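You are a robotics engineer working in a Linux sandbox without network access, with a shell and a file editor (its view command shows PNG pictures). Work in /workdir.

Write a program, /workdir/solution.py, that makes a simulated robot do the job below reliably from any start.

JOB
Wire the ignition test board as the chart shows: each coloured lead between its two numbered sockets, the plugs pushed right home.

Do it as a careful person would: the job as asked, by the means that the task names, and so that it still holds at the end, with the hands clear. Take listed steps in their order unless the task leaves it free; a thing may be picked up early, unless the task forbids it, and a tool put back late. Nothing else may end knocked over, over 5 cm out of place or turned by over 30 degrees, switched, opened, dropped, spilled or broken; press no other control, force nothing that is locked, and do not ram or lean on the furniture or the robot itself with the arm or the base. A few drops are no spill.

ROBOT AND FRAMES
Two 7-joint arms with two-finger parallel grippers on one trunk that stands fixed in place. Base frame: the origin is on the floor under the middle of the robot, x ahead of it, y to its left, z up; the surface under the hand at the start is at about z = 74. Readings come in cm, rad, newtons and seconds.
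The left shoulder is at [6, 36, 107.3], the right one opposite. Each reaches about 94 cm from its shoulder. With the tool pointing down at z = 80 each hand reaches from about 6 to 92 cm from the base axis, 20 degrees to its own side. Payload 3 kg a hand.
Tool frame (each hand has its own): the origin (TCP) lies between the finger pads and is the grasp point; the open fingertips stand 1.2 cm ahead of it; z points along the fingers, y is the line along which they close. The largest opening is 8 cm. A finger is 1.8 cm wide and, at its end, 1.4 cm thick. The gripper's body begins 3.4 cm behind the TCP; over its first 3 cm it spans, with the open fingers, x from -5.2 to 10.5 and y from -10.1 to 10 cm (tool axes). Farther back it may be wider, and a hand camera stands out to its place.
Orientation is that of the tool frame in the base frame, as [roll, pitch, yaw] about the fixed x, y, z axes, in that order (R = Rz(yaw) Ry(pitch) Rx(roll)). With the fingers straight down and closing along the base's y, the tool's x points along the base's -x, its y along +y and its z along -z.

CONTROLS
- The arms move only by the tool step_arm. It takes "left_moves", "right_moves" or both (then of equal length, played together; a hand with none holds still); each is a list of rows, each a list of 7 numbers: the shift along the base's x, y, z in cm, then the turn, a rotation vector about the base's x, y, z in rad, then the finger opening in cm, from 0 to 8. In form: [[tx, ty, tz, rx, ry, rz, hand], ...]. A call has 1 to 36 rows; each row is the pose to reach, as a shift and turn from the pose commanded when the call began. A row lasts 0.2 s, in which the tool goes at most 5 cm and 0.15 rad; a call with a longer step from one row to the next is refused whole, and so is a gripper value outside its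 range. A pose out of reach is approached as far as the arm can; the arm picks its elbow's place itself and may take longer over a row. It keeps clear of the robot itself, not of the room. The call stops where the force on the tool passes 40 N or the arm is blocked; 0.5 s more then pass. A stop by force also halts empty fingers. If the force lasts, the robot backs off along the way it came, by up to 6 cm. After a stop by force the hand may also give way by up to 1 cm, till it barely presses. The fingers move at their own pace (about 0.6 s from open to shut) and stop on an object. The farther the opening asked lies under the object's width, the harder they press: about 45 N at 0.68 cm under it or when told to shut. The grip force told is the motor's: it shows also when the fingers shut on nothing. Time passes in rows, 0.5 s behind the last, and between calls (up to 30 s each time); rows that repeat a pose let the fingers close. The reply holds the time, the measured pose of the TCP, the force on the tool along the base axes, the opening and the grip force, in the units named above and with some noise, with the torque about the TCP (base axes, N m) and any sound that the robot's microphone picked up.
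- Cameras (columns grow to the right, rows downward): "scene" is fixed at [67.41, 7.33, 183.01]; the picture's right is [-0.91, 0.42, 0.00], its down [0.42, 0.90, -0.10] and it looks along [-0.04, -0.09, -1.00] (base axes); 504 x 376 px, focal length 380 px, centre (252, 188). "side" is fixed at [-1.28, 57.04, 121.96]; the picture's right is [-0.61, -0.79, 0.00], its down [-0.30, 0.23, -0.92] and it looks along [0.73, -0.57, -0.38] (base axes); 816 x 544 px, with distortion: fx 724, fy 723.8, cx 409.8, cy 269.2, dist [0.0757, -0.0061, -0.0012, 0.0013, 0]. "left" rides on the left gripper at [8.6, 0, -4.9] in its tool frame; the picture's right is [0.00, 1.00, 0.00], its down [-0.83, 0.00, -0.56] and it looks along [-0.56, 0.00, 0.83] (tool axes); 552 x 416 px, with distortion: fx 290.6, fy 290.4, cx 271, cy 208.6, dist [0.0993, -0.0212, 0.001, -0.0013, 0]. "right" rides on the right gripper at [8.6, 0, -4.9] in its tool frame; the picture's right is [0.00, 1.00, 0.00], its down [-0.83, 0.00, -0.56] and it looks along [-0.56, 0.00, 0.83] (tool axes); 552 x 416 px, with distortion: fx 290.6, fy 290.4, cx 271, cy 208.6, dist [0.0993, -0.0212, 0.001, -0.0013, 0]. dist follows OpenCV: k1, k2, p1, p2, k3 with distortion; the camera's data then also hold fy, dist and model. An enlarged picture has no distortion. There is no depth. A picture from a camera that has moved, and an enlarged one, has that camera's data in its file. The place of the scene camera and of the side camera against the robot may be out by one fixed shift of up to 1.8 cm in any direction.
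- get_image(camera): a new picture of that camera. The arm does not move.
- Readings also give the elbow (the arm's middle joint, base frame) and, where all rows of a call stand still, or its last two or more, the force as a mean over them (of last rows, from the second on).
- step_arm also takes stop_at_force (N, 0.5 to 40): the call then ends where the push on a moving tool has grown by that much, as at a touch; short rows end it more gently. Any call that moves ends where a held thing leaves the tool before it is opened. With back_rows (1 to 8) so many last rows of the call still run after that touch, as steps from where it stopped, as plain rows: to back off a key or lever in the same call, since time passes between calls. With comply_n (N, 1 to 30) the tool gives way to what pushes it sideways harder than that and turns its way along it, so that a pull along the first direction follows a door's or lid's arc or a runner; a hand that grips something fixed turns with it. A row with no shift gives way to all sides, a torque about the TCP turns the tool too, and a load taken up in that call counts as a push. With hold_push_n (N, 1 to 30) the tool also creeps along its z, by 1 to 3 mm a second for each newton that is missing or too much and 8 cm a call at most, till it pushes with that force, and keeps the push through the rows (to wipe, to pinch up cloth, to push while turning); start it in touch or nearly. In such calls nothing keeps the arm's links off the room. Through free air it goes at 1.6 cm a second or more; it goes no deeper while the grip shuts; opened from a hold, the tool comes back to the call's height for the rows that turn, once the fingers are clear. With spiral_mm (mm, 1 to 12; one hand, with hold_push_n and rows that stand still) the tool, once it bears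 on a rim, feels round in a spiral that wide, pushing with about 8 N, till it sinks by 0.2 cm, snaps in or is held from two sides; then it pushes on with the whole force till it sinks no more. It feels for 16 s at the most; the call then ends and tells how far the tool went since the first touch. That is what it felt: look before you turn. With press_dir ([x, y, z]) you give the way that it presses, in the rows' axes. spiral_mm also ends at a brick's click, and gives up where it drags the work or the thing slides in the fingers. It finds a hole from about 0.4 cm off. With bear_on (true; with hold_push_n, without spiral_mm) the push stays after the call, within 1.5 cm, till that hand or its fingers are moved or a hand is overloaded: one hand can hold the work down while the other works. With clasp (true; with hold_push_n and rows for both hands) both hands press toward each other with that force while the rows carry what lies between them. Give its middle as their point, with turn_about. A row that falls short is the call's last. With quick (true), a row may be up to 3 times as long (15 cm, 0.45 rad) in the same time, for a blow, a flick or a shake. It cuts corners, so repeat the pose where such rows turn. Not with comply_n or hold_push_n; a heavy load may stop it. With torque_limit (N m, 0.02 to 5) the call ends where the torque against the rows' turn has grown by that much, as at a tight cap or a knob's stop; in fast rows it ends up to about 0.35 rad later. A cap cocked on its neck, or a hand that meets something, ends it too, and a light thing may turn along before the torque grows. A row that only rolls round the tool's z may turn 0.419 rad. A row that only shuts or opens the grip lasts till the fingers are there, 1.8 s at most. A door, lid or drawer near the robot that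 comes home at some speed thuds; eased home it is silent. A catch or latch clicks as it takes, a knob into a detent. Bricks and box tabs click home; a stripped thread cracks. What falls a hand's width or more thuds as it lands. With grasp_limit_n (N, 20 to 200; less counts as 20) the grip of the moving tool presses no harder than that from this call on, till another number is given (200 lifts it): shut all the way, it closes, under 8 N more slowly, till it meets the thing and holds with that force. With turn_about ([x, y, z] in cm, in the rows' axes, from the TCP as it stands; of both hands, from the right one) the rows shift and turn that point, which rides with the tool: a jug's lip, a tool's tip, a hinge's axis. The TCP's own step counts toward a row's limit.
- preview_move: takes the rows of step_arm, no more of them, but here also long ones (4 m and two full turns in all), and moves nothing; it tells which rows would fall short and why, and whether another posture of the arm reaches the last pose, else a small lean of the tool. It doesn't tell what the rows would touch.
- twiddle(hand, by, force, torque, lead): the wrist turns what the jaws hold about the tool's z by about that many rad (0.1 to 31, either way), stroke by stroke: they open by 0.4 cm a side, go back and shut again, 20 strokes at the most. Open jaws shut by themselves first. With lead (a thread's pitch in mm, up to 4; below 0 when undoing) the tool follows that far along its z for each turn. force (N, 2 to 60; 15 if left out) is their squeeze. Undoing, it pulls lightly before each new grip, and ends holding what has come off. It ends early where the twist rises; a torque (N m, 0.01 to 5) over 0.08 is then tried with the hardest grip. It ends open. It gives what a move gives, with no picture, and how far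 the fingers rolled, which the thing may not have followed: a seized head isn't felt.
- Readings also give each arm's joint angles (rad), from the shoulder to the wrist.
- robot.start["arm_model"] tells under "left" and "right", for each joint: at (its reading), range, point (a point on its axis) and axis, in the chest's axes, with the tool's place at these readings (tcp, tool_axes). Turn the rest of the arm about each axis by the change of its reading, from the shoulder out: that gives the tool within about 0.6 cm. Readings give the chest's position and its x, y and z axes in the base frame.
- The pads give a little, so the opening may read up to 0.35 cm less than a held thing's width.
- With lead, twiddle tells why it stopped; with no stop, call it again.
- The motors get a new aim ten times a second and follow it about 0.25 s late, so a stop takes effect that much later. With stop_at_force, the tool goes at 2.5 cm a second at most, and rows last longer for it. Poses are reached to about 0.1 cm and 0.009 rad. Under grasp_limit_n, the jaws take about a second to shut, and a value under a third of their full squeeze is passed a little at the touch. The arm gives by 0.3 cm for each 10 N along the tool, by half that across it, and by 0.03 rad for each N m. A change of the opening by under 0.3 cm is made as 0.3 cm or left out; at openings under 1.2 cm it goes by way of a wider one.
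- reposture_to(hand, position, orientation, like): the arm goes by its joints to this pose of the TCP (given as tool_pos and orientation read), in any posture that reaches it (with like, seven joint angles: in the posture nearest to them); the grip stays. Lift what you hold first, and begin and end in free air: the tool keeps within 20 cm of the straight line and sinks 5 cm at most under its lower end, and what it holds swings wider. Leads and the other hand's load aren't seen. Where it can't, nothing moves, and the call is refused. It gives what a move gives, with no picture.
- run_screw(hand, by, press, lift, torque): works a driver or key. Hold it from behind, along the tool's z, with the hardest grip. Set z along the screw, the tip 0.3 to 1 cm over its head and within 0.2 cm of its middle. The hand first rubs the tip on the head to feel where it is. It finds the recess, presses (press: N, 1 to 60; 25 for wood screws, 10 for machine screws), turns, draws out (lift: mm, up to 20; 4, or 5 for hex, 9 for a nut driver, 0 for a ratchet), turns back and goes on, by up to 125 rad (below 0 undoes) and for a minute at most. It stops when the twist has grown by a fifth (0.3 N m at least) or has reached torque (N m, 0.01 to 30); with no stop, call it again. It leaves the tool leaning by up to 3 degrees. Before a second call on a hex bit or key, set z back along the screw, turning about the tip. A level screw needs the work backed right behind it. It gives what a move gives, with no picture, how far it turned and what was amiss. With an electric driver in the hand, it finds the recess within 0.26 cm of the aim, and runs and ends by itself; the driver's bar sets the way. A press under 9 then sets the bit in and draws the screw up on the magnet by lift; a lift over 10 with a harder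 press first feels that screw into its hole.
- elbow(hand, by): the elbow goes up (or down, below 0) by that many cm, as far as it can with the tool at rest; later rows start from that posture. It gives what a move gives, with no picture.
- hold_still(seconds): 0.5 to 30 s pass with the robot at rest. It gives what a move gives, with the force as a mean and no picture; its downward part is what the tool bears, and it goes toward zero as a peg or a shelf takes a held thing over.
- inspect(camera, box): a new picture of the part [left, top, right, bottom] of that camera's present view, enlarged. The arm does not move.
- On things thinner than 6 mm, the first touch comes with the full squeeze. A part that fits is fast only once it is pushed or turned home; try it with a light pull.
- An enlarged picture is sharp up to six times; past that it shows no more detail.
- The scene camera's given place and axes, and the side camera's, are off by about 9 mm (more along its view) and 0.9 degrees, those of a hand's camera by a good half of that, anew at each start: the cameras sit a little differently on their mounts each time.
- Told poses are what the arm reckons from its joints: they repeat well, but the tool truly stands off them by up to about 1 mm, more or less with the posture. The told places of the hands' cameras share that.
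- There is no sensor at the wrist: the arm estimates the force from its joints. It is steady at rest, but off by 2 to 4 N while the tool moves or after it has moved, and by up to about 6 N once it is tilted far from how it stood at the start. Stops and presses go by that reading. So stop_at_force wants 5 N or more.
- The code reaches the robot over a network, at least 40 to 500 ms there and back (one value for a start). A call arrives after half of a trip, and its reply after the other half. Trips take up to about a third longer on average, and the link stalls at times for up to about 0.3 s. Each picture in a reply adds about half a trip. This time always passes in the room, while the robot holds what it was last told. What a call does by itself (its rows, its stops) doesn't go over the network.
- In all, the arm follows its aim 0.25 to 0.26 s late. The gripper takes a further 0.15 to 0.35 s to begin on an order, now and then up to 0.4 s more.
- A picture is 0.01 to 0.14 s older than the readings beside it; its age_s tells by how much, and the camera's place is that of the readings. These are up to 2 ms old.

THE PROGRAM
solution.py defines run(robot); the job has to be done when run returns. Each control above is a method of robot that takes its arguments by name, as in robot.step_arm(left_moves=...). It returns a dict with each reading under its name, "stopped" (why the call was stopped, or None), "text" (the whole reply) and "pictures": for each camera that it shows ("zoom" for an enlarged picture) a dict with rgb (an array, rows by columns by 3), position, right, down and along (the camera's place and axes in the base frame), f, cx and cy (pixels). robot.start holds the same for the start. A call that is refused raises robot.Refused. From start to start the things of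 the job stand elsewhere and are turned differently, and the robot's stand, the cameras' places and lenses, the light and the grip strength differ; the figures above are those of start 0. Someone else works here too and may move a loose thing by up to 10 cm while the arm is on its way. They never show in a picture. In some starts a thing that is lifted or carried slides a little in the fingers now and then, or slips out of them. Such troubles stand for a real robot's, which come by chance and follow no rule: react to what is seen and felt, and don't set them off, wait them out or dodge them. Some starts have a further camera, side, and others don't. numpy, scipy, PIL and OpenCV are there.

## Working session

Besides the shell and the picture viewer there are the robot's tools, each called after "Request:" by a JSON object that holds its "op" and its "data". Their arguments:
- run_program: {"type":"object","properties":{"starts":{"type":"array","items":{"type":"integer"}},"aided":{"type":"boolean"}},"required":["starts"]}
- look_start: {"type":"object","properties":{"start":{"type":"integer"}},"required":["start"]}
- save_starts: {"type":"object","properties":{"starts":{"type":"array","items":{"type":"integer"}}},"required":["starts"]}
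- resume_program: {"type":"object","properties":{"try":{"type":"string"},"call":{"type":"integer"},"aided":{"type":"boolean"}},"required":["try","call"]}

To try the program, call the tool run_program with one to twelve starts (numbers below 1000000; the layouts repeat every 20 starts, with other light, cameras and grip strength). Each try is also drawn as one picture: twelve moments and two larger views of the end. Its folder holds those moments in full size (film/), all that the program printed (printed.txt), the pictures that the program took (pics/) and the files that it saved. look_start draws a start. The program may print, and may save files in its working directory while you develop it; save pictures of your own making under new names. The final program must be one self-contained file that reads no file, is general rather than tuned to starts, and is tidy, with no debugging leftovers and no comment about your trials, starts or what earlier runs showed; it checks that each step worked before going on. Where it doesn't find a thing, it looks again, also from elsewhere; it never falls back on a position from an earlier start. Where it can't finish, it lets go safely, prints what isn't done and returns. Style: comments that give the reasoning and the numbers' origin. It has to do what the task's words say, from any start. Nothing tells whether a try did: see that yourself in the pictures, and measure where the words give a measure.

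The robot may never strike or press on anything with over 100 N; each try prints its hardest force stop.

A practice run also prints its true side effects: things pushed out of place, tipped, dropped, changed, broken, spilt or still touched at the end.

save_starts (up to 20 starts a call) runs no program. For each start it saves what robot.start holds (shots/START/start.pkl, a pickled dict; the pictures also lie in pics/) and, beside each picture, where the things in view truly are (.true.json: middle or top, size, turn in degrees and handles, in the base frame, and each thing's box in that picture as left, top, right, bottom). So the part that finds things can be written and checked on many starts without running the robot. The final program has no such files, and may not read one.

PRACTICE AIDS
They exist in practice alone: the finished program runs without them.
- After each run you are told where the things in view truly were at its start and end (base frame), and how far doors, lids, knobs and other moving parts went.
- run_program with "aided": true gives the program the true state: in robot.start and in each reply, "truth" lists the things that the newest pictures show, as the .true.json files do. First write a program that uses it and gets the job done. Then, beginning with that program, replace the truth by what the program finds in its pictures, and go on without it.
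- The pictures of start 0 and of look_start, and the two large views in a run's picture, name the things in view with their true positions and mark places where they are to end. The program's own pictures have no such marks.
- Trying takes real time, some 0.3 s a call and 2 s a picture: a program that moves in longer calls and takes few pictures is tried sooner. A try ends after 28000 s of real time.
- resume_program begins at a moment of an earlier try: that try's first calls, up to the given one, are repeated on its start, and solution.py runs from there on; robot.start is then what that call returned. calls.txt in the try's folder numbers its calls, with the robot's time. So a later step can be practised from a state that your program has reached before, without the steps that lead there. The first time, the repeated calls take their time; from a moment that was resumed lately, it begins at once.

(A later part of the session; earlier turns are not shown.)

Request:
{"op": "run_program", "data": {"starts": [1028,1017,1039,1012,1038,1016], "aided": true}}

```text
start 1028: the program ran to its end; ended at 168 s after 81 calls; force stops 0; side effects: none; picture: runs/023_start1028/film.png
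truly, at the start (base frame, cm): red lead middle [30.1, 25.1, 74.3]; red plug middle [29.6, 13.3, 74.6], turned -170.0 degrees; red plug middle [34.7, 14.2, 74.6], turned 11.0 degrees; blue lead middle [46.0, 21.5, 74.3]; blue plug middle [42.4, 10.3, 74.6], turned 175.0 degrees; blue plug middle [47.6, 9.8, 74.6], turned -4.0 degrees; white lead middle [53.2, 28.9, 74.3]; white plug middle [49.0, 17.8, 74.6], turned 173.0 degrees; white plug middle [54.2, 17.1, 74.6], turned -8.0 degrees; yellow lead middle [34.1, -52.8, 74.3]; yellow plug middle [28.8, -42.3, 74.6], turned -166.0 degrees; yellow plug middle [33.8, -41.0, 74.6], turned 15.0 degrees; green lead middle [48.1, -50.1, 74.5]; green plug middle [42.1, -40.4, 74.6], turned -167.0 degrees; green plug middle [46.4, -38.3, 74.6], turned 15.0 degrees; black lead middle [51.3, -50.1, 74.3]
truly, at the end (base frame, cm): red lead middle [30.1, 25.1, 74.3]; red plug middle [29.6, 13.3, 74.6], turned -170.0 degrees; red plug middle [34.7, 14.2, 74.6], turned 11.0 degrees; blue lead middle [46.0, 21.5, 74.3]; blue plug middle [42.4, 10.3, 74.6], turned 175.0 degrees; blue plug middle [47.6, 9.8, 74.6], turned -4.0 degrees; white lead middle [53.2, 28.9, 74.3]; white plug middle [49.0, 17.8, 74.6], turned 173.0 degrees; white plug middle [54.2, 17.1, 74.6], turned -8.0 degrees; yellow lead middle [33.9, -52.8, 74.3]; yellow plug middle [28.8, -42.3, 74.6], turned -166.0 degrees; yellow plug middle [32.2, -41.4, 74.6], turned 21.0 degrees; green lead middle [48.4, -47.7, 74.8]; green plug middle [40.6, -46.5, 74.6], turned -30.0 degrees; green plug middle [42.8, -35.5, 74.6], turned 41.0 degrees; black lead middle [51.3, -50.1, 74.3]

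start 1017: the program ran to its end; ended at 168 s after 77 calls; force stops 0; side effects: none; picture: runs/023_start1017/film.png
truly, at the start (base frame, cm): red lead middle [34.4, 29.5, 74.3]; red plug middle [28.9, 19.1, 74.6], turned 165.0 degrees; red plug middle [33.9, 17.7, 74.6], turned -15.0 degrees; blue lead middle [42.9, 29.9, 74.3]; blue plug middle [40.7, 18.3, 74.6], turned -178.0 degrees; blue plug middle [45.9, 18.5, 74.6], turned -178.0 degrees; white lead middle [59.3, 30.6, 74.3]; white plug middle [51.8, 21.4, 74.6], turned 153.0 degrees; white plug middle [56.4, 19.1, 74.6], turned -26.0 degrees; yellow lead middle [30.0, -45.9, 74.3]; yellow plug middle [31.4, -34.2, 74.6], turned 160.0 degrees; yellow plug middle [36.3, -36.0, 74.6], turned -20.0 degrees; green lead middle [43.0, -48.4, 74.3]; green plug middle [41.0, -36.8, 74.6], turned 177.0 degrees; green plug middle [46.2, -37.1, 74.6], turned -3.0 degrees; black lead middle [53.5, -44.5, 74.3]
truly, at the end (base frame, cm): red lead middle [34.4, 29.5, 74.3]; red plug middle [28.9, 19.1, 74.6], turned 165.0 degrees; red plug middle [33.9, 17.7, 74.6], turned -15.0 degrees; blue lead middle [42.9, 29.9, 74.3]; blue plug middle [40.7, 18.3, 74.6], turned -178.0 degrees; blue plug middle [45.9, 18.5, 74.6], turned -178.0 degrees; white lead middle [59.3, 30.6, 74.3]; white plug middle [51.8, 21.4, 74.6], turned 153.0 degrees; white plug middle [56.4, 19.1, 74.6], turned -26.0 degrees; yellow lead middle [29.8, -45.9, 74.3]; yellow plug middle [31.4, -34.2, 74.6], turned 160.0 degrees; yellow plug middle [36.2, -35.9, 74.6], turned -26.0 degrees; green lead middle [43.9, -46.9, 75.7]; green plug middle [45.8, -38.6, 74.6], turned -145.0 degrees; green plug middle [47.4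, -38.2, 74.6], turned -136.0 degrees; black lead middle [53.5, -44.5, 74.3]

start 1039: the program ran to its end; ended at 105 s after 55 calls; force stops 0; side effects: none; picture: runs/023_start1039/film.png
truly, at the start (base frame, cm): red lead middle [35.2, 24.6, 74.3]; red plug middle [33.1, 13.0, 74.6], turned -178.0 degrees; red plug middle [38.3, 13.2, 74.6], turned 2.0 degrees; blue lead middle [49.1, 25.0, 74.3]; blue plug middle [44.9, 14.0, 74.6], turned 171.0 degrees; blue plug middle [50.0, 13.3, 74.6], turned 171.0 degrees; white lead middle [65.9, 25.4, 74.2]; white plug middle [60.6, 15.1, 74.6], turned 162.0 degrees; white plug middle [65.5, 13.4, 74.6], turned -18.0 degrees; yellow lead middle [40.1, -53.2, 74.4]; yellow plug middle [35.0, -42.6, 74.6], turned 12.0 degrees; yellow plug middle [39.9, -41.3, 74.6], turned 1.0 degrees; green lead middle [43.3, -49.3, 74.3]; green plug middle [46.1, -37.9, 74.6], turned 154.0 degrees; green plug middle [50.7, -40.3, 74.6], turned 156.0 degrees; black lead middle [62.6, -52.2, 74.3]
truly, at the end (base frame, cm): red lead middle [35.2, 24.6, 74.3]; red plug middle [33.1, 13.0, 74.6], turned -178.0 degrees; red plug middle [38.3, 13.2, 74.6], turned 2.0 degrees; blue lead middle [46.9, 29.6, 75.0]; blue plug middle [48.4, 20.3, 75.0], turned -44.0 degrees; blue plug middle [51.2, 20.0, 74.6], turned 3.0 degrees; white lead middle [65.9, 25.4, 74.2]; white plug middle [60.6, 15.1, 74.6], turned 162.0 degrees; white plug middle [65.5, 13.4, 74.6], turned -18.0 degrees; yellow lead middle [40.1, -53.2, 74.4]; yellow plug middle [35.0, -42.6, 74.6], turned 12.0 degrees; yellow plug middle [39.9, -41.3, 74.6], turned 1.0 degrees; green lead middle [43.3, -49.3, 74.3]; green plug middle [46.1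, -37.9, 74.6], turned 154.0 degrees; green plug middle [50.7, -40.3, 74.6], turned 156.0 degrees; black lead middle [62.6, -52.2, 74.3]
CRASH isses % len(grasps)][1]])
  File "solution.py", line 1069, in pick_plug
    close_at(hand, bench, views, pose)
    ~~~~~~~~^^^^^^^^^^^^^^^^^^^^^^^^^^
  File "solution.py", line 1045, in close_at
    raise Trouble("something was under the fingers")
<run_path>.Trouble: something was under the fingers

start 1012: the program ran to its end; ended at 156 s after 75 calls; force stops 0; side effects: none; picture: runs/023_start1012/film.png
truly, at the start (base frame, cm): red lead middle [35.2, 32.2, 74.3]; red plug middle [29.7, 21.7, 74.6], turned 165.0 degrees; red plug middle [34.7, 20.4, 74.6], turned -15.0 degrees; blue lead middle [43.9, 31.1, 74.3]; blue plug middle [40.2, 19.9, 74.6], turned 174.0 degrees; blue plug middle [45.3, 19.4, 74.6], turned 174.0 degrees; white lead middle [54.8, 28.7, 74.3]; white plug middle [54.1, 16.9, 74.6], turned -171.0 degrees; white plug middle [59.3, 17.7, 74.6], turned 10.0 degrees; yellow lead middle [36.2, -44.8, 74.3]; yellow plug middle [29.5, -35.1, 74.6], turned -158.0 degrees; yellow plug middle [34.3, -33.2, 74.6], turned 23.0 degrees; green lead middle [47.2, -44.4, 74.3]; green plug middle [43.4, -33.2, 74.6], turned -174.0 degrees; green plug middle [48.5, -32.7, 74.6], turned 6.0 degrees; black lead middle [54.8, -46.6, 74.3]
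truly, at the end (base frame, cm): red lead middle [35.2, 32.2, 74.3]; red plug middle [29.7, 21.7, 74.6], turned 165.0 degrees; red plug middle [34.7, 20.4, 74.6], turned -15.0 degrees; blue lead middle [46.0, 25.1, 76.0]; blue plug middle [43.3, 11.8, 74.6], turned 167.0 degrees; blue plug middle [39.7, 22.7, 74.6], turned -153.0 degrees; white lead middle [54.9, 28.7, 74.3]; white plug middle [54.1, 16.9, 74.6], turned -171.0 degrees; white plug middle [59.3, 17.7, 74.6], turned 8.0 degrees; yellow lead middle [36.2, -44.8, 74.3]; yellow plug middle [29.5, -35.1, 74.6], turned -158.0 degrees; yellow plug middle [34.3, -33.2, 74.6], turned 23.0 degrees; green lead middle [47.2, -44.4, 74.3]; green plug middle [43.4, -33.2, 74.6], turned -174.0 degrees; green plug middle [48.5, -32.7, 74.6], turned 6.0 degrees; black lead middle [54.8, -46.6, 74.3]

start 1038: the program ran to its end; ended at 149 s after 74 calls; force stops 0; side effects: none; picture: runs/023_start1038/film.png
truly, at the start (base frame, cm): red lead middle [47.0, 30.0, 74.3]; red plug middle [45.5, 18.3, 74.6], turned -175.0 degrees; red plug middle [50.7, 18.8, 74.6], turned 5.0 degrees; blue lead middle [57.3, 32.8, 74.4]; blue plug middle [54.1, 20.9, 74.6], turned 175.0 degrees; blue plug middle [59.4, 21.7, 74.6], turned -178.0 degrees; white lead middle [62.1, 27.5, 74.3]; white plug middle [63.9, 15.8, 74.6], turned 20.0 degrees; white plug middle [68.7, 17.7, 74.6], turned 22.0 degrees; yellow lead middle [42.6, -46.2, 74.2]; yellow plug middle [46.8, -35.1, 74.6], turned -34.0 degrees; yellow plug middle [51.1, -38.0, 74.6], turned -34.0 degrees; green lead middle [57.8, -43.7, 74.3]; green plug middle [58.4, -31.9, 74.6], turned 164.0 degrees; green plug middle [63.4, -33.4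, 74.6], turned -16.0 degrees; black lead middle [73.0, -46.1, 74.3]
truly, at the end (base frame, cm): red lead middle [47.0, 30.0, 74.3]; red plug middle [45.5, 18.3, 74.6], turned -175.0 degrees; red plug middle [50.7, 18.8, 74.6], turned 5.0 degrees; blue lead middle [57.3, 32.8, 74.4]; blue plug middle [54.1, 20.9, 74.6], turned 175.0 degrees; blue plug middle [59.4, 21.7, 74.6], turned -178.0 degrees; white lead middle [62.1, 27.5, 74.3]; white plug middle [63.9, 15.8, 74.6], turned 20.0 degrees; white plug middle [68.7, 17.7, 74.6], turned 22.0 degrees; yellow lead middle [42.6, -46.2, 74.2]; yellow plug middle [46.8, -35.1, 74.6], turned -34.0 degrees; yellow plug middle [51.1, -38.0, 74.6], turned -35.0 degrees; green lead middle [53.3, -46.1, 74.7]; green plug middle [56.8, -37.7, 74.6], turned 21.0 degrees; green plug middle [59.6, -39.3, 74.9], turned -155.0 degrees; black lead middle [73.0, -46.1, 74.3]

start 1016: the program ran to its end; ended at 155 s after 77 calls; force stops 0; side effects: none; picture: runs/023_start1016/film.png
truly, at the start (base frame, cm): red lead middle [44.0, 40.6, 74.3]; red plug middle [37.8, 30.6, 74.6], turned 161.0 degrees; red plug middle [42.5, 28.9, 74.6], turned 167.0 degrees; blue lead middle [48.9, 38.6, 74.4]; blue plug middle [50.3, 26.8, 74.6], turned 15.0 degrees; blue plug middle [53.9, 28.4, 74.6], turned 10.0 degrees; white lead middle [65.8, 40.1, 74.3]; white plug middle [61.6, 29.0, 74.6], turned 172.0 degrees; white plug middle [66.8, 28.3, 74.6], turned -8.0 degrees; yellow lead middle [34.4, -37.4, 74.3]; yellow plug middle [33.8, -25.6, 74.6], turned 170.0 degrees; yellow plug middle [38.9, -26.5, 74.6], turned -9.0 degrees; green lead middle [47.2, -38.2, 74.3]; green plug middle [45.1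, -26.6, 74.6], turned 177.0 degrees; green plug middle [50.3, -26.8, 74.6], turned -3.0 degrees; black lead middle [55.8, -34.4, 74.3]
truly, at the end (base frame, cm): red lead middle [49.7, 33.9, 74.2]; red plug middle [38.0, 30.1, 74.6], turned -50.0 degrees; red plug middle [41.3, 26.9, 74.6], turned -70.0 degrees; blue lead middle [45.7, 40.8, 76.2]; blue plug middle [49.7, 32.4, 74.6], turned -92.0 degrees; blue plug middle [44.1, 32.8, 74.9], turned -127.0 degrees; white lead middle [65.8, 40.1, 74.3]; white plug middle [61.6, 29.0, 74.6], turned 172.0 degrees; white plug middle [66.8, 28.3, 74.6], turned -8.0 degrees; yellow lead middle [34.4, -37.4, 74.3]; yellow plug middle [33.8, -25.6, 74.6], turned 170.0 degrees; yellow plug middle [38.9, -26.5, 74.6], turned -9.0 degrees; green lead middle [47.2, -38.2, 74.3]; green plug middle [45.1, -26.6, 74.6], turned 177.0 degrees; green plug middle [50.3, -26.8, 74.6], turned -3.0 degrees; black lead middle [55.8, -34.4, 74.3]
```

```bash
cd /workdir && ls src dev && cat dev/build.sh && cat dev/hook.py && wc -l src/*.py
```

```text
dev:
base0.py
blk.py
blk2.py
build.sh
chk.py
dist.py
ed.py
emp.py
emp2.py
far.py
far2.py
farpics.py
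fg.py
ft.py
geo0.py
hook.py
jq.py
kin.py
lg.py
m.py
mock.py
mont.py
mp.py
odd.py
out.py
rc.py
replay.py
res.py
sl.py
src_013
src_020
t1.py
t10.py
t11.py
t12.py
t13.py
t14.py
t15.py
t16.py
t2.py
t3.py
t4.py
t5.py
t6.py
t7.py
t8.py
t9.py
tint.py
truths.py
wind.py
x1.py
x2.py
x3.py
x4.py
x5.py
x6.py
x7.py
x8.py

src:
a_base.py
b_survey.py
c_chart.py
d_room.py
e_find.py
f_pick.py
g_turn.py
h_insert.py
i_main.py
#!/bin/sh
# usage: build.sh [extra files]  -> solution.py with the development hook
cd /workdir && cat src/*.py "$@" dev/hook.py > solution.py && python3 -m py_compile solution.py

# ---- development only: records every reply, sends prints to a file
import sys as _sys, pickle as _pickle, time as _time, traceback as _tb, os as _os
np.set_printoptions(precision=3, suppress=True, linewidth=170)
class _Rec:
    def __init__(s, robot):
        s._r = robot; s.start = robot.start; s.Refused = robot.Refused; s.n = 0; s.f = open('rec.pkl', 'wb'); s.t = 0; s.truth = robot.start.get('truth')
        s.put('start', {}, robot.start)
    def put(s, name, kw, r):
        r = dict(r)
        if 'pictures' in r: r['pictures'] = {c: {k: v for k, v in p.items() if k != 'rgb'} for c, p in r['pictures'].items()}
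        _pickle.dump((s.n, name, kw, r), s.f); s.f.flush()
    def __getattr__(s, name):
        def f(**kw):
            r = getattr(s._r, name)(**kw); s.n += 1; s.put(name, kw, r); s.t = r.get('t', s.t)
            if s.t > CAP: raise KeyboardInterrupt
            if r.get('pictures'): s.truth = r.get('truth')
            return r
        return f
REC = None; CAP = 1600
def note(*a):
    print(f'[{REC.n} {REC.t:.0f}s]' if REC else '', *[round(float(v), 3) if isinstance(v, (float, np.floating)) else v for v in a])
def true_plugs(colour):
    return [(t['centre'], t['tilt']) for t in (REC.truth or []) if t['name'] == colour + ' plug'] if REC else []
def save_cal(board, hands, chart):
    _pickle.dump((board.origin, board.axes, {h.name: h.mount_error for h in hands}, {h.name: h.cream for h in hands}, chart.origin, chart.axes), open('cal.pkl', 'wb'))
_run = run
def run(robot):
    global REC
    out = _sys.stdout; _sys.stdout = open('my.txt', 'w', buffering=1); REC = _Rec(robot); t0 = _time.process_time()
    try: _run(REC)
    except KeyboardInterrupt: print('CAPPED'); print('CAPPED', file=out)
    except Exception:
        _tb.print_exc(file=_sys.stdout); print('CRASH', _tb.format_exc()[-300:], file=out)
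    print('cpu', round(_time.process_time() - t0, 1)); _sys.stdout = out
  447 src/a_base.py
  166 src/b_survey.py
   88 src/c_chart.py
   95 src/d_room.py
  158 src/e_find.py
  201 src/f_pick.py
   97 src/g_turn.py
  323 src/h_insert.py
  146 src/i_main.py
 1721 total
```

```bash
cd /workdir && cat src/a_base.py
```

```text
"""Wires the ignition test board as its chart shows."""
import collections
import contextlib
import functools
import itertools

import cv2
import numpy as np
from scipy.optimize import least_squares, linear_sum_assignment
from scipy.sparse.csgraph import dijkstra
from scipy.spatial.distance import cdist
from scipy.spatial.transform import Rotation

UP = np.array([0.0, 0.0, 1.0])


class Trouble(Exception):
    """A step did not work; the caller decides whether to try again."""


class OutOfReach(Trouble):
    """The arm fell short of a pose."""


# ---------------------------------------------------------------- geometry

def turn(axis, degrees):
    return Rotation.from_euler(axis, degrees, degrees=True).as_matrix()


def tool_axes(yaw, lean=0.0):
    """Axes of a tool whose camera looks along the heading `yaw` (degrees).

    With lean 0 the fingers point straight down. A positive lean swings them
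    toward the heading and lowers the camera, a negative one raises it.
    """
    return turn("z", yaw) @ turn("y", -lean) @ np.diag([-1.0, 1.0, -1.0])


def yaw_and_lean(pose):
    yaw = heading(pose.axes[:, 1]) - 90
    return yaw, np.degrees(np.arctan2(pose.axes[:, 2] @ level(yaw), -pose.axes[2, 2]))


def unit(v):
    v = np.asarray(v, float)
    return v / np.maximum(np.linalg.norm(v, axis=-1, keepdims=True), 1e-9)


def dot(a, b):
    return np.sum(a * b, axis=-1)


def heading(v):
    return np.degrees(np.arctan2(v[1], v[0]))


def level(degrees):
    """Horizontal unit vectors with these headings."""
    angle = np.radians(degrees)
    return np.stack([np.cos(angle), np.sin(angle), 0 * angle], axis=-1)


class Frame:
    """A place and three axes, given in the base frame."""

    def __init__(self, origin, axes):
        self.origin = np.array(origin, float)
        self.axes = np.array(axes, float)

    def to_base(self, points):
        return np.asarray(points, float) @ self.axes.T + self.origin

    def to_local(self, points):
        return (np.asarray(points, float) - self.origin) @ self.axes

    def shifted(self, by):
        return Frame(self.origin + by, self.axes)

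    @staticmethod
    def placing(local_point, at, axes):
        """The frame with these axes that has its point `local_point` at `at`."""
        return Frame(np.asarray(at, float) - axes @ np.asarray(local_point, float), axes)


def grid(xs, ys, z=0.0):
    """Points of a plane as an array of len(xs) rows and len(ys) columns."""
    x, y = np.meshgrid(xs, ys, indexing="ij")
    return np.stack([x, y, np.full(x.shape, z)], axis=-1)


def disc(outer, inner=-1.0):
    """Structuring element: a disc or a ring, radii in pixels."""
    reach = np.arange(-int(outer), int(outer) + 1)
    r = np.hypot(*np.meshgrid(reach, reach))
    return ((r <= outer) & (r > inner)).astype(np.uint8)


def corners(low, high):
    return np.array(list(itertools.product(*zip(low, high))), float)


def wrap(degrees, middle=0.0):
    """The same angle within half a turn of `middle`."""
    return (degrees - middle + 180) % 360 - 180 + middle


def ramp(value, low, high):
    return np.clip((value - low) / (high - low), 0, 1)


def climb(score, start, steps, rounds, reach=2):
    """Best parameters near `start` and their score, by a grid that halves each round.

    `score` rates many parameter rows at once.
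    """
    best, steps = np.array(start, float), np.array(steps, float)
    for _ in range(rounds):
        offsets = np.array(list(itertools.product(range(-reach, reach + 1), repeat=len(best))))
        trials = best + offsets * steps
        values = score(trials)
        best, steps, reach = trials[values.argmax()], steps / 2, min(reach, 2)
    return best, values.max()


# ---------------------------------------------------------------- pictures

HUES = ("red", "blue", "yellow", "green")
COLOURS = HUES + ("white", "black")


def hue_maps(relative):
    """Likeness to each hue and to no hue at all, and the log brightness.

    Colours come relative to the cream of the socket blocks, which takes out the
    camera's cast. In log(R/G), log(G/B) the wood then lies at (0.17, 0.2), red at
    (0.9, 0), blue (-0.35, -0.6), yellow (0.1, 0.9), green (-0.7, 0.4), and white and
    black near (-0.04, -0.08). The limits lie about half way between.
    """
    logs = np.log(relative + 0.04).astype(np.float32)
    u, v = logs[..., 0] - logs[..., 1], logs[..., 1] - logs[..., 2]
    return {"red": ramp(u - abs(v), 0.25, 0.6),
            "blue": ramp(-v - 0.3 * u, 0.3, 0.5),
            "yellow": ramp(v - abs(u - 0.1), 0.3, 0.58),
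            "green": ramp(v - 2 * u, 0.3, 0.7) * ramp(-u, 0.1, 0.25),
            "plain": 1 - ramp(np.hypot(u + 0.04, v + 0.08), 0.17, 0.29)}, logs.mean(axis=-1)


class View:
    """A hand camera's picture, with the error of the camera's mount taken out."""

    def __init__(self, picture, hand):
        self.rgb = picture["rgb"].astype(np.float32)
        told = np.array([picture["right"], picture["down"], picture["along"]], float).T
        self.told = Frame(picture["position"], Rotation.from_matrix(told).as_matrix())
        self.focal = np.array([picture["f"], picture.get("fy", picture["f"])])
        self.centre = np.array([picture["cx"], picture["cy"]])
        self.dist = np.array(picture.get("dist", np.zeros(5)), float)
        self.hand, self.tool, self.opening = hand, hand.pose, hand.width
        self.correct(hand.mount_error)

    def correct(self, error):
        self.camera = Frame(self.told.to_base(error[:3]),
                            self.told.axes @ Rotation.from_rotvec(error[3:]).as_matrix())

    def project(self, points):
        """Pixels of base-frame points; far outside the picture for those not in view."""
        q = self.camera.to_local(points)
        depth = np.maximum(q[..., 2], 1e-6)
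        x, y = q[..., 0] / depth, q[..., 1] / depth
        r2 = np.minimum(x * x + y * y, 2.5)  # the lens polynomial folds back farther out
        k1, k2, p1, p2, k3 = self.dist
        radial = 1 + r2 * (k1 + r2 * (k2 + r2 * k3))
        bent = np.stack([x * radial + 2 * p1 * x * y + p2 * (r2 + 2 * x * x),
                         y * radial + 2 * p2 * x * y + p1 * (r2 + 2 * y * y)], axis=-1)
        return np.where(r2[..., None] < 2.5, bent * self.focal + self.centre, -1e4)

    def sample(self, image, points):
        """Values of `image` (laid out like the picture) at these points; NaN outside."""
        pixels = self.project(points).astype(np.float32)
        flat = pixels.reshape(-1, 2)
        padded = np.pad(flat, ((0, -len(flat) % 256), (0, 0))).reshape(-1, 256, 2)
        values = cv2.remap(image, padded, None, cv2.INTER_LINEAR, borderValue=(np.nan,) * 4)
        return values.reshape(-1, *image.shape[2:])[:len(flat)].reshape(
            pixels.shape[:-1] + image.shape[2:])

    def without_fingers(self, image):
        """A copy of `image` with NaN where the camera's own fingers are."""
        hidden = np.zeros(image.shape[:2], np.uint8)
        for side in (-1, 1):
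            inner = self.opening / 2 - 0.2
            finger = np.vstack([corners((-1.1, inner, 1.4), (1.1, inner + 1.9, -0.7)),
                                corners((-1.4, inner, -2.2), (1.4, inner + 3.1, -3.4))])
            pixels = self.project(self.tool.to_base(finger * (1, side, 1)))
            pixels = pixels[pixels[:, 0] > -1e3].astype(np.int32)
            cv2.fillConvexPoly(hidden, cv2.convexHull(pixels), 1)
        result = image.copy()
        result[hidden > 0] = np.nan
        return result

    def grey(self):
        return self.without_fingers(self.rgb.mean(axis=2))

    def tints(self):
        """For each lead colour and for "wood", how much each pixel looks like it, 0 to 1."""
        relative = (self.rgb / self.hand.cream).astype(np.float32)
        hues, light = hue_maps(relative)
        wood = 1.001 - np.max(list(hues.values()), axis=0)

        def of_wood(image):     # white and black count against the wood near by
            return cv2.blur(image * wood, (121, 121)) / cv2.blur(wood, (121, 121))

        light -= of_wood(light)
        # Blur takes the plain hue from a thin white cord, but leaves it bright. Shaded wood
        # is as dark as a glint on black plastic, but keeps half of its red over its blue.
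        warmth = relative[..., 0] - 0.887 * relative[..., 2]
        warmth /= np.maximum(of_wood(warmth), 0.02)
        plain, hueless = hues.pop("plain"), 1 - np.max(list(hues.values()), axis=0)
        hues.update(white=np.maximum(plain * ramp(light, 0.1, 0.35), hueless * ramp(light, 0.35, 0.7)),
                    black=hueless * ramp(warmth, 0.57, 0.25) * ramp(light, 0.2, -0.1), wood=wood)
        return {name: self.without_fingers(cv2.GaussianBlur(image, (0, 0), 0.7))
                for name, image in hues.items()}


# ---------------------------------------------------------------- the robot

ROW_SHIFT = 4.5     # cm a row; the robot allows 5
ROW_TURN = 0.135    # rad a row; the robot allows 0.15
ROW_ROLL = 0.35     # rad a row about the fingers' own axis; the robot allows 0.419
CARRY = 3.0         # cm a row with a lead in the hand; faster would whip its far end about
MAX_ROWS = 36
SHOULDER = np.array([6.0, 36.0, 107.3])
# How near to its shoulder the wrist can come before the elbow joint is at its stop: with
# the fingers on the bench, and at the worst height. Nearer, the arm lurches or sticks.
NEAREST_REACH, NEAREST_WRIST = 28.0, 31.5
FINGERTIP = 1.2                         # ahead of the grasp point
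CAMERA = np.array([8.6, 0.0, -4.9])     # in the tool frame
WRIST = np.array([0.0, 0.0, -21.0])


class Hand:
    """One arm with its gripper and camera. `side` is 1 for the left, -1 for the right."""

    def __init__(self, robot, name, side):
        self.robot, self.name, self.side = robot, name, side
        self.shoulder = SHOULDER * (1, side, 1)
        self.reading = robot.start
        self.opening = min(8.0, self.width)
        self.mount_error = np.zeros(6)
        self.cream = np.full(3, 200.0)  # how its camera sees the socket blocks
        self.other = None
        self.heard_pop = False          # the sound of a plug that leaves its socket
        self.view = View(robot.start["pictures"][name], self)

    @property
    def pose(self):
        return Frame(self.reading[self.name + "_tool_pos"],
                     Rotation.from_euler("xyz", self.reading[self.name + "_orientation"]).as_matrix())

    @property
    def width(self):
        return self.reading[self.name + "_width"]

    @property
    def force(self):
        return np.array(self.reading[self.name + "_contact_force"])

    @property
    def joints(self):
        return self.reading[self.name + "_joint angles"]

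    def heard(self, sound):
        return any(line.startswith("heard") and sound in line
                   for line in self.reading["text"].splitlines())

    def call(self, control, **arguments):
        try:
            self.reading = self.other.reading = control(**arguments)
        except self.robot.Refused as refusal:
            raise Trouble(f"{self.name} hand: {refusal}") from refusal
        if self.heard("pop"):
            self.heard_pop = True
            note("POP", self.pose.origin, self.width)
        return self.reading

    def check_reached(self, goal):
        if "out of reach" in self.reading["text"] and self.distance_to(goal) > 0.5:
            raise OutOfReach(f"the {self.name} hand cannot reach {np.round(goal.origin)}")

    def path(self, targets, speed):
        """Poses, one a row, along straight lines through the targets."""
        poses, last = [], self.pose
        for target in targets:
            shift = target.origin - last.origin
            spin = Rotation.from_matrix(target.axes @ last.axes.T).as_rotvec()
            rolls = not shift.any() and np.allclose(target.axes[:, 2], last.axes[:, 2])
            count = max(1, int(np.ceil(max(
                np.linalg.norm(shift) / speed,
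                np.linalg.norm(spin) / (ROW_ROLL if rolls else ROW_TURN)))))
            poses += [Frame(last.origin + shift * k / count,
                            Rotation.from_rotvec(spin * k / count).as_matrix() @ last.axes)
                      for k in range(1, count + 1)]
            last = target
        return poses

    def rows(self, poses):
        start = self.pose
        return [[*map(float, pose.origin - start.origin),
                 *map(float, Rotation.from_matrix(pose.axes @ start.axes.T).as_rotvec()),
                 float(self.opening)] for pose in poses]

    def move(self, *targets, opening=None, speed=ROW_SHIFT):
        """Goes through the targets in free air; raises Trouble if it does not get there."""
        if opening is not None:
            self.opening = opening
        poses = self.path(targets, speed)
        while poses:
            rows = self.rows(poses[:MAX_ROWS])
            # A row's turn is a rotation vector, which flips over at half a turn.
            rows = rows[:1] + list(itertools.takewhile(
                lambda row: np.linalg.norm(row[3:6]) < 2.9, rows[1:]))
            reply = self.call(self.robot.step_arm, **{self.name + "_moves": rows})
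            goal, poses = poses[len(rows) - 1], poses[len(rows):]
            if reply["stopped"]:
                raise Trouble(f"{self.name} hand: {reply['stopped']}")
            self.check_reached(goal)
            if poses:
                poses = self.path(poses[:1], ROW_SHIFT) + poses[1:]

    def reach(self, place):
        return np.linalg.norm((place - self.shoulder)[:2])

    def cramp(self, pose):
        """By how much a pose folds the arm up too tightly."""
        return max(0.0, NEAREST_WRIST - self.reach(pose.to_base(WRIST)))

    def eased(self, pose):
        """The pose with the lean nearest to its own that does not cramp the arm."""
        yaw, lean = yaw_and_lean(pose)
        return min((Frame(pose.origin, tool_axes(yaw, lean + change))
                    for change in sorted(range(-20, 11), key=abs)), key=self.cramp)

    def easiest_yaw(self, place):
        """The middle of the wrist's range there; it turns 164 degrees either way."""
        return heading(place - self.shoulder) - 45 * self.side

    def wrist_turn(self, pose):
        return abs(wrap(yaw_and_lean(pose)[0] - self.easiest_yaw(pose.origin)))

    def travel(self, *targets, **options):
        """Like move, but the wrist turns the way round that its range allows."""
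        def values(pose):
            yaw, lean = yaw_and_lean(pose)
            return np.array([*pose.origin, wrap(yaw, self.easiest_yaw(pose.origin)), lean])

        poses = []
        for start, end in itertools.pairwise(map(values, (self.pose, *targets))):
            parts = int(abs(end - start)[3:].max() / 50) + 1
            poses += [Frame(step[:3], tool_axes(*step[3:]))
                      for step in np.linspace(start, end, parts + 1)[1:]]
        self.move(*poses, **options)

    def raise_elbow(self):
        """The arm lets its elbow stray aside, which winds it up; this puts it back on top."""
        aside = unit(np.cross(UP, self.pose.to_base(WRIST) - self.shoulder))
        off = (self.reading[self.name + "_elbow"] - self.shoulder) @ aside
        # Past a quarter turn of the third joint, the way up would wind it further.
        if abs(off) > 5 and abs(self.joints[2]) < 1.4:
            with contextlib.suppress(Trouble):
                self.call(self.robot.elbow, hand=self.name, by=25)
            note("elbow", self.name, off, (self.reading[self.name + "_elbow"] - self.shoulder) @ aside, self.joints)

    def unwind(self, y, limit):
        """Turns the first and third joints back if they have crept against each other.

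        They do that whenever the upper arm swings past the vertical, and in the end they
        run into their stops. The tool strays least if the cure starts near the place where
        the upper arm is upright, and ends there. By the arm's model that is 43.3 cm from
        the shoulder and 18.3 cm below it, with the joints as given below.
        """
        aside = y - self.shoulder[1]
        first = float(np.arcsin(aside / 43.3))
        pose = Frame(self.shoulder + (43.3 * np.cos(first), aside, -18.3), tool_axes(0))
        for above in (8, 5):
            if abs(self.joints[2]) > limit:
                note("unwind", self.name, self.joints)
                (self.travel if abs(self.pose.axes[2, 1]) < 0.5 else self.move)(
                    pose.shifted((-3, 0, above)), speed=CARRY)
                note("near", self.joints)
                with contextlib.suppress(Trouble):
                    self.call(self.robot.reposture_to, hand=self.name, position=pose.origin.tolist(),
                              orientation=Rotation.from_matrix(pose.axes).as_euler("xyz").tolist(),
                              like=[first, 0.0, 0.0, 2.62, 0.0, 0.52, first])
                note("unwound", self.joints, self.distance_to(pose))

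    def distance_to(self, target):
        """How far the hand is from a pose; a turn counts as its arc at 5 cm."""
        spin = Rotation.from_matrix(target.axes @ self.pose.axes.T).magnitude()
        return max(np.linalg.norm(target.origin - self.pose.origin), 5 * spin)

    def settle(self, target, within=0.05):
        """A move ends some 0.1 cm off; repeating it takes that out."""
        for _ in range(2):
            if self.distance_to(target) > within:
                self.move(target)

    def grip(self, opening):
        self.opening = opening
        still = [0.0] * 6 + [float(opening)]
        self.call(self.robot.step_arm, **{self.name + "_moves": [still, still]})
        return self.width

    def feel(self, *targets, force, step=0.5):
        """Moves slowly through the targets; True if that force stopped it on the way."""
        poses = self.path(targets, step)[:MAX_ROWS]
        reply = self.call(self.robot.step_arm, stop_at_force=force,
                          **{self.name + "_moves": self.rows(poses)})
        if not reply["stopped"]:
            self.check_reached(poses[-1])
        return bool(reply["stopped"])

    def look(self):
        picture = self.robot.get_image(camera=self.name)["pictures"][self.name]
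        self.view = View(picture, self)
        return self.view

    def zoom(self, point, span):
        """An enlarged picture that is `span` cm high at that point."""
        last = self.view
        last.correct(self.mount_error)
        point = last.tool.to_base(self.pose.to_local(point))  # the camera rides with the tool
        size = np.array(last.rgb.shape[1::-1], float)
        scale = span * last.focal[1] / last.camera.to_local(point)[2] / size[1]
        half = size * np.clip(scale, 1 / 6, 0.9) / 2
        middle = np.clip(last.project(point), half, size - half - 1)
        box = [int(v) for v in (*(middle - half), *(middle + half))]
        return View(self.robot.inspect(camera=self.name, box=box)["pictures"]["zoom"], self)

    def upright(self, place):
        """A pose on the way out of a strong lean, which keeps the wrist off the wall and chart."""
        return Frame(place, tool_axes(45 * self.side, -10))

    def home(self):
        """In front of its own shoulder, clear of the bench and of the other arm."""
        return Frame((42, 40 * self.side, 102), tool_axes(0))
```

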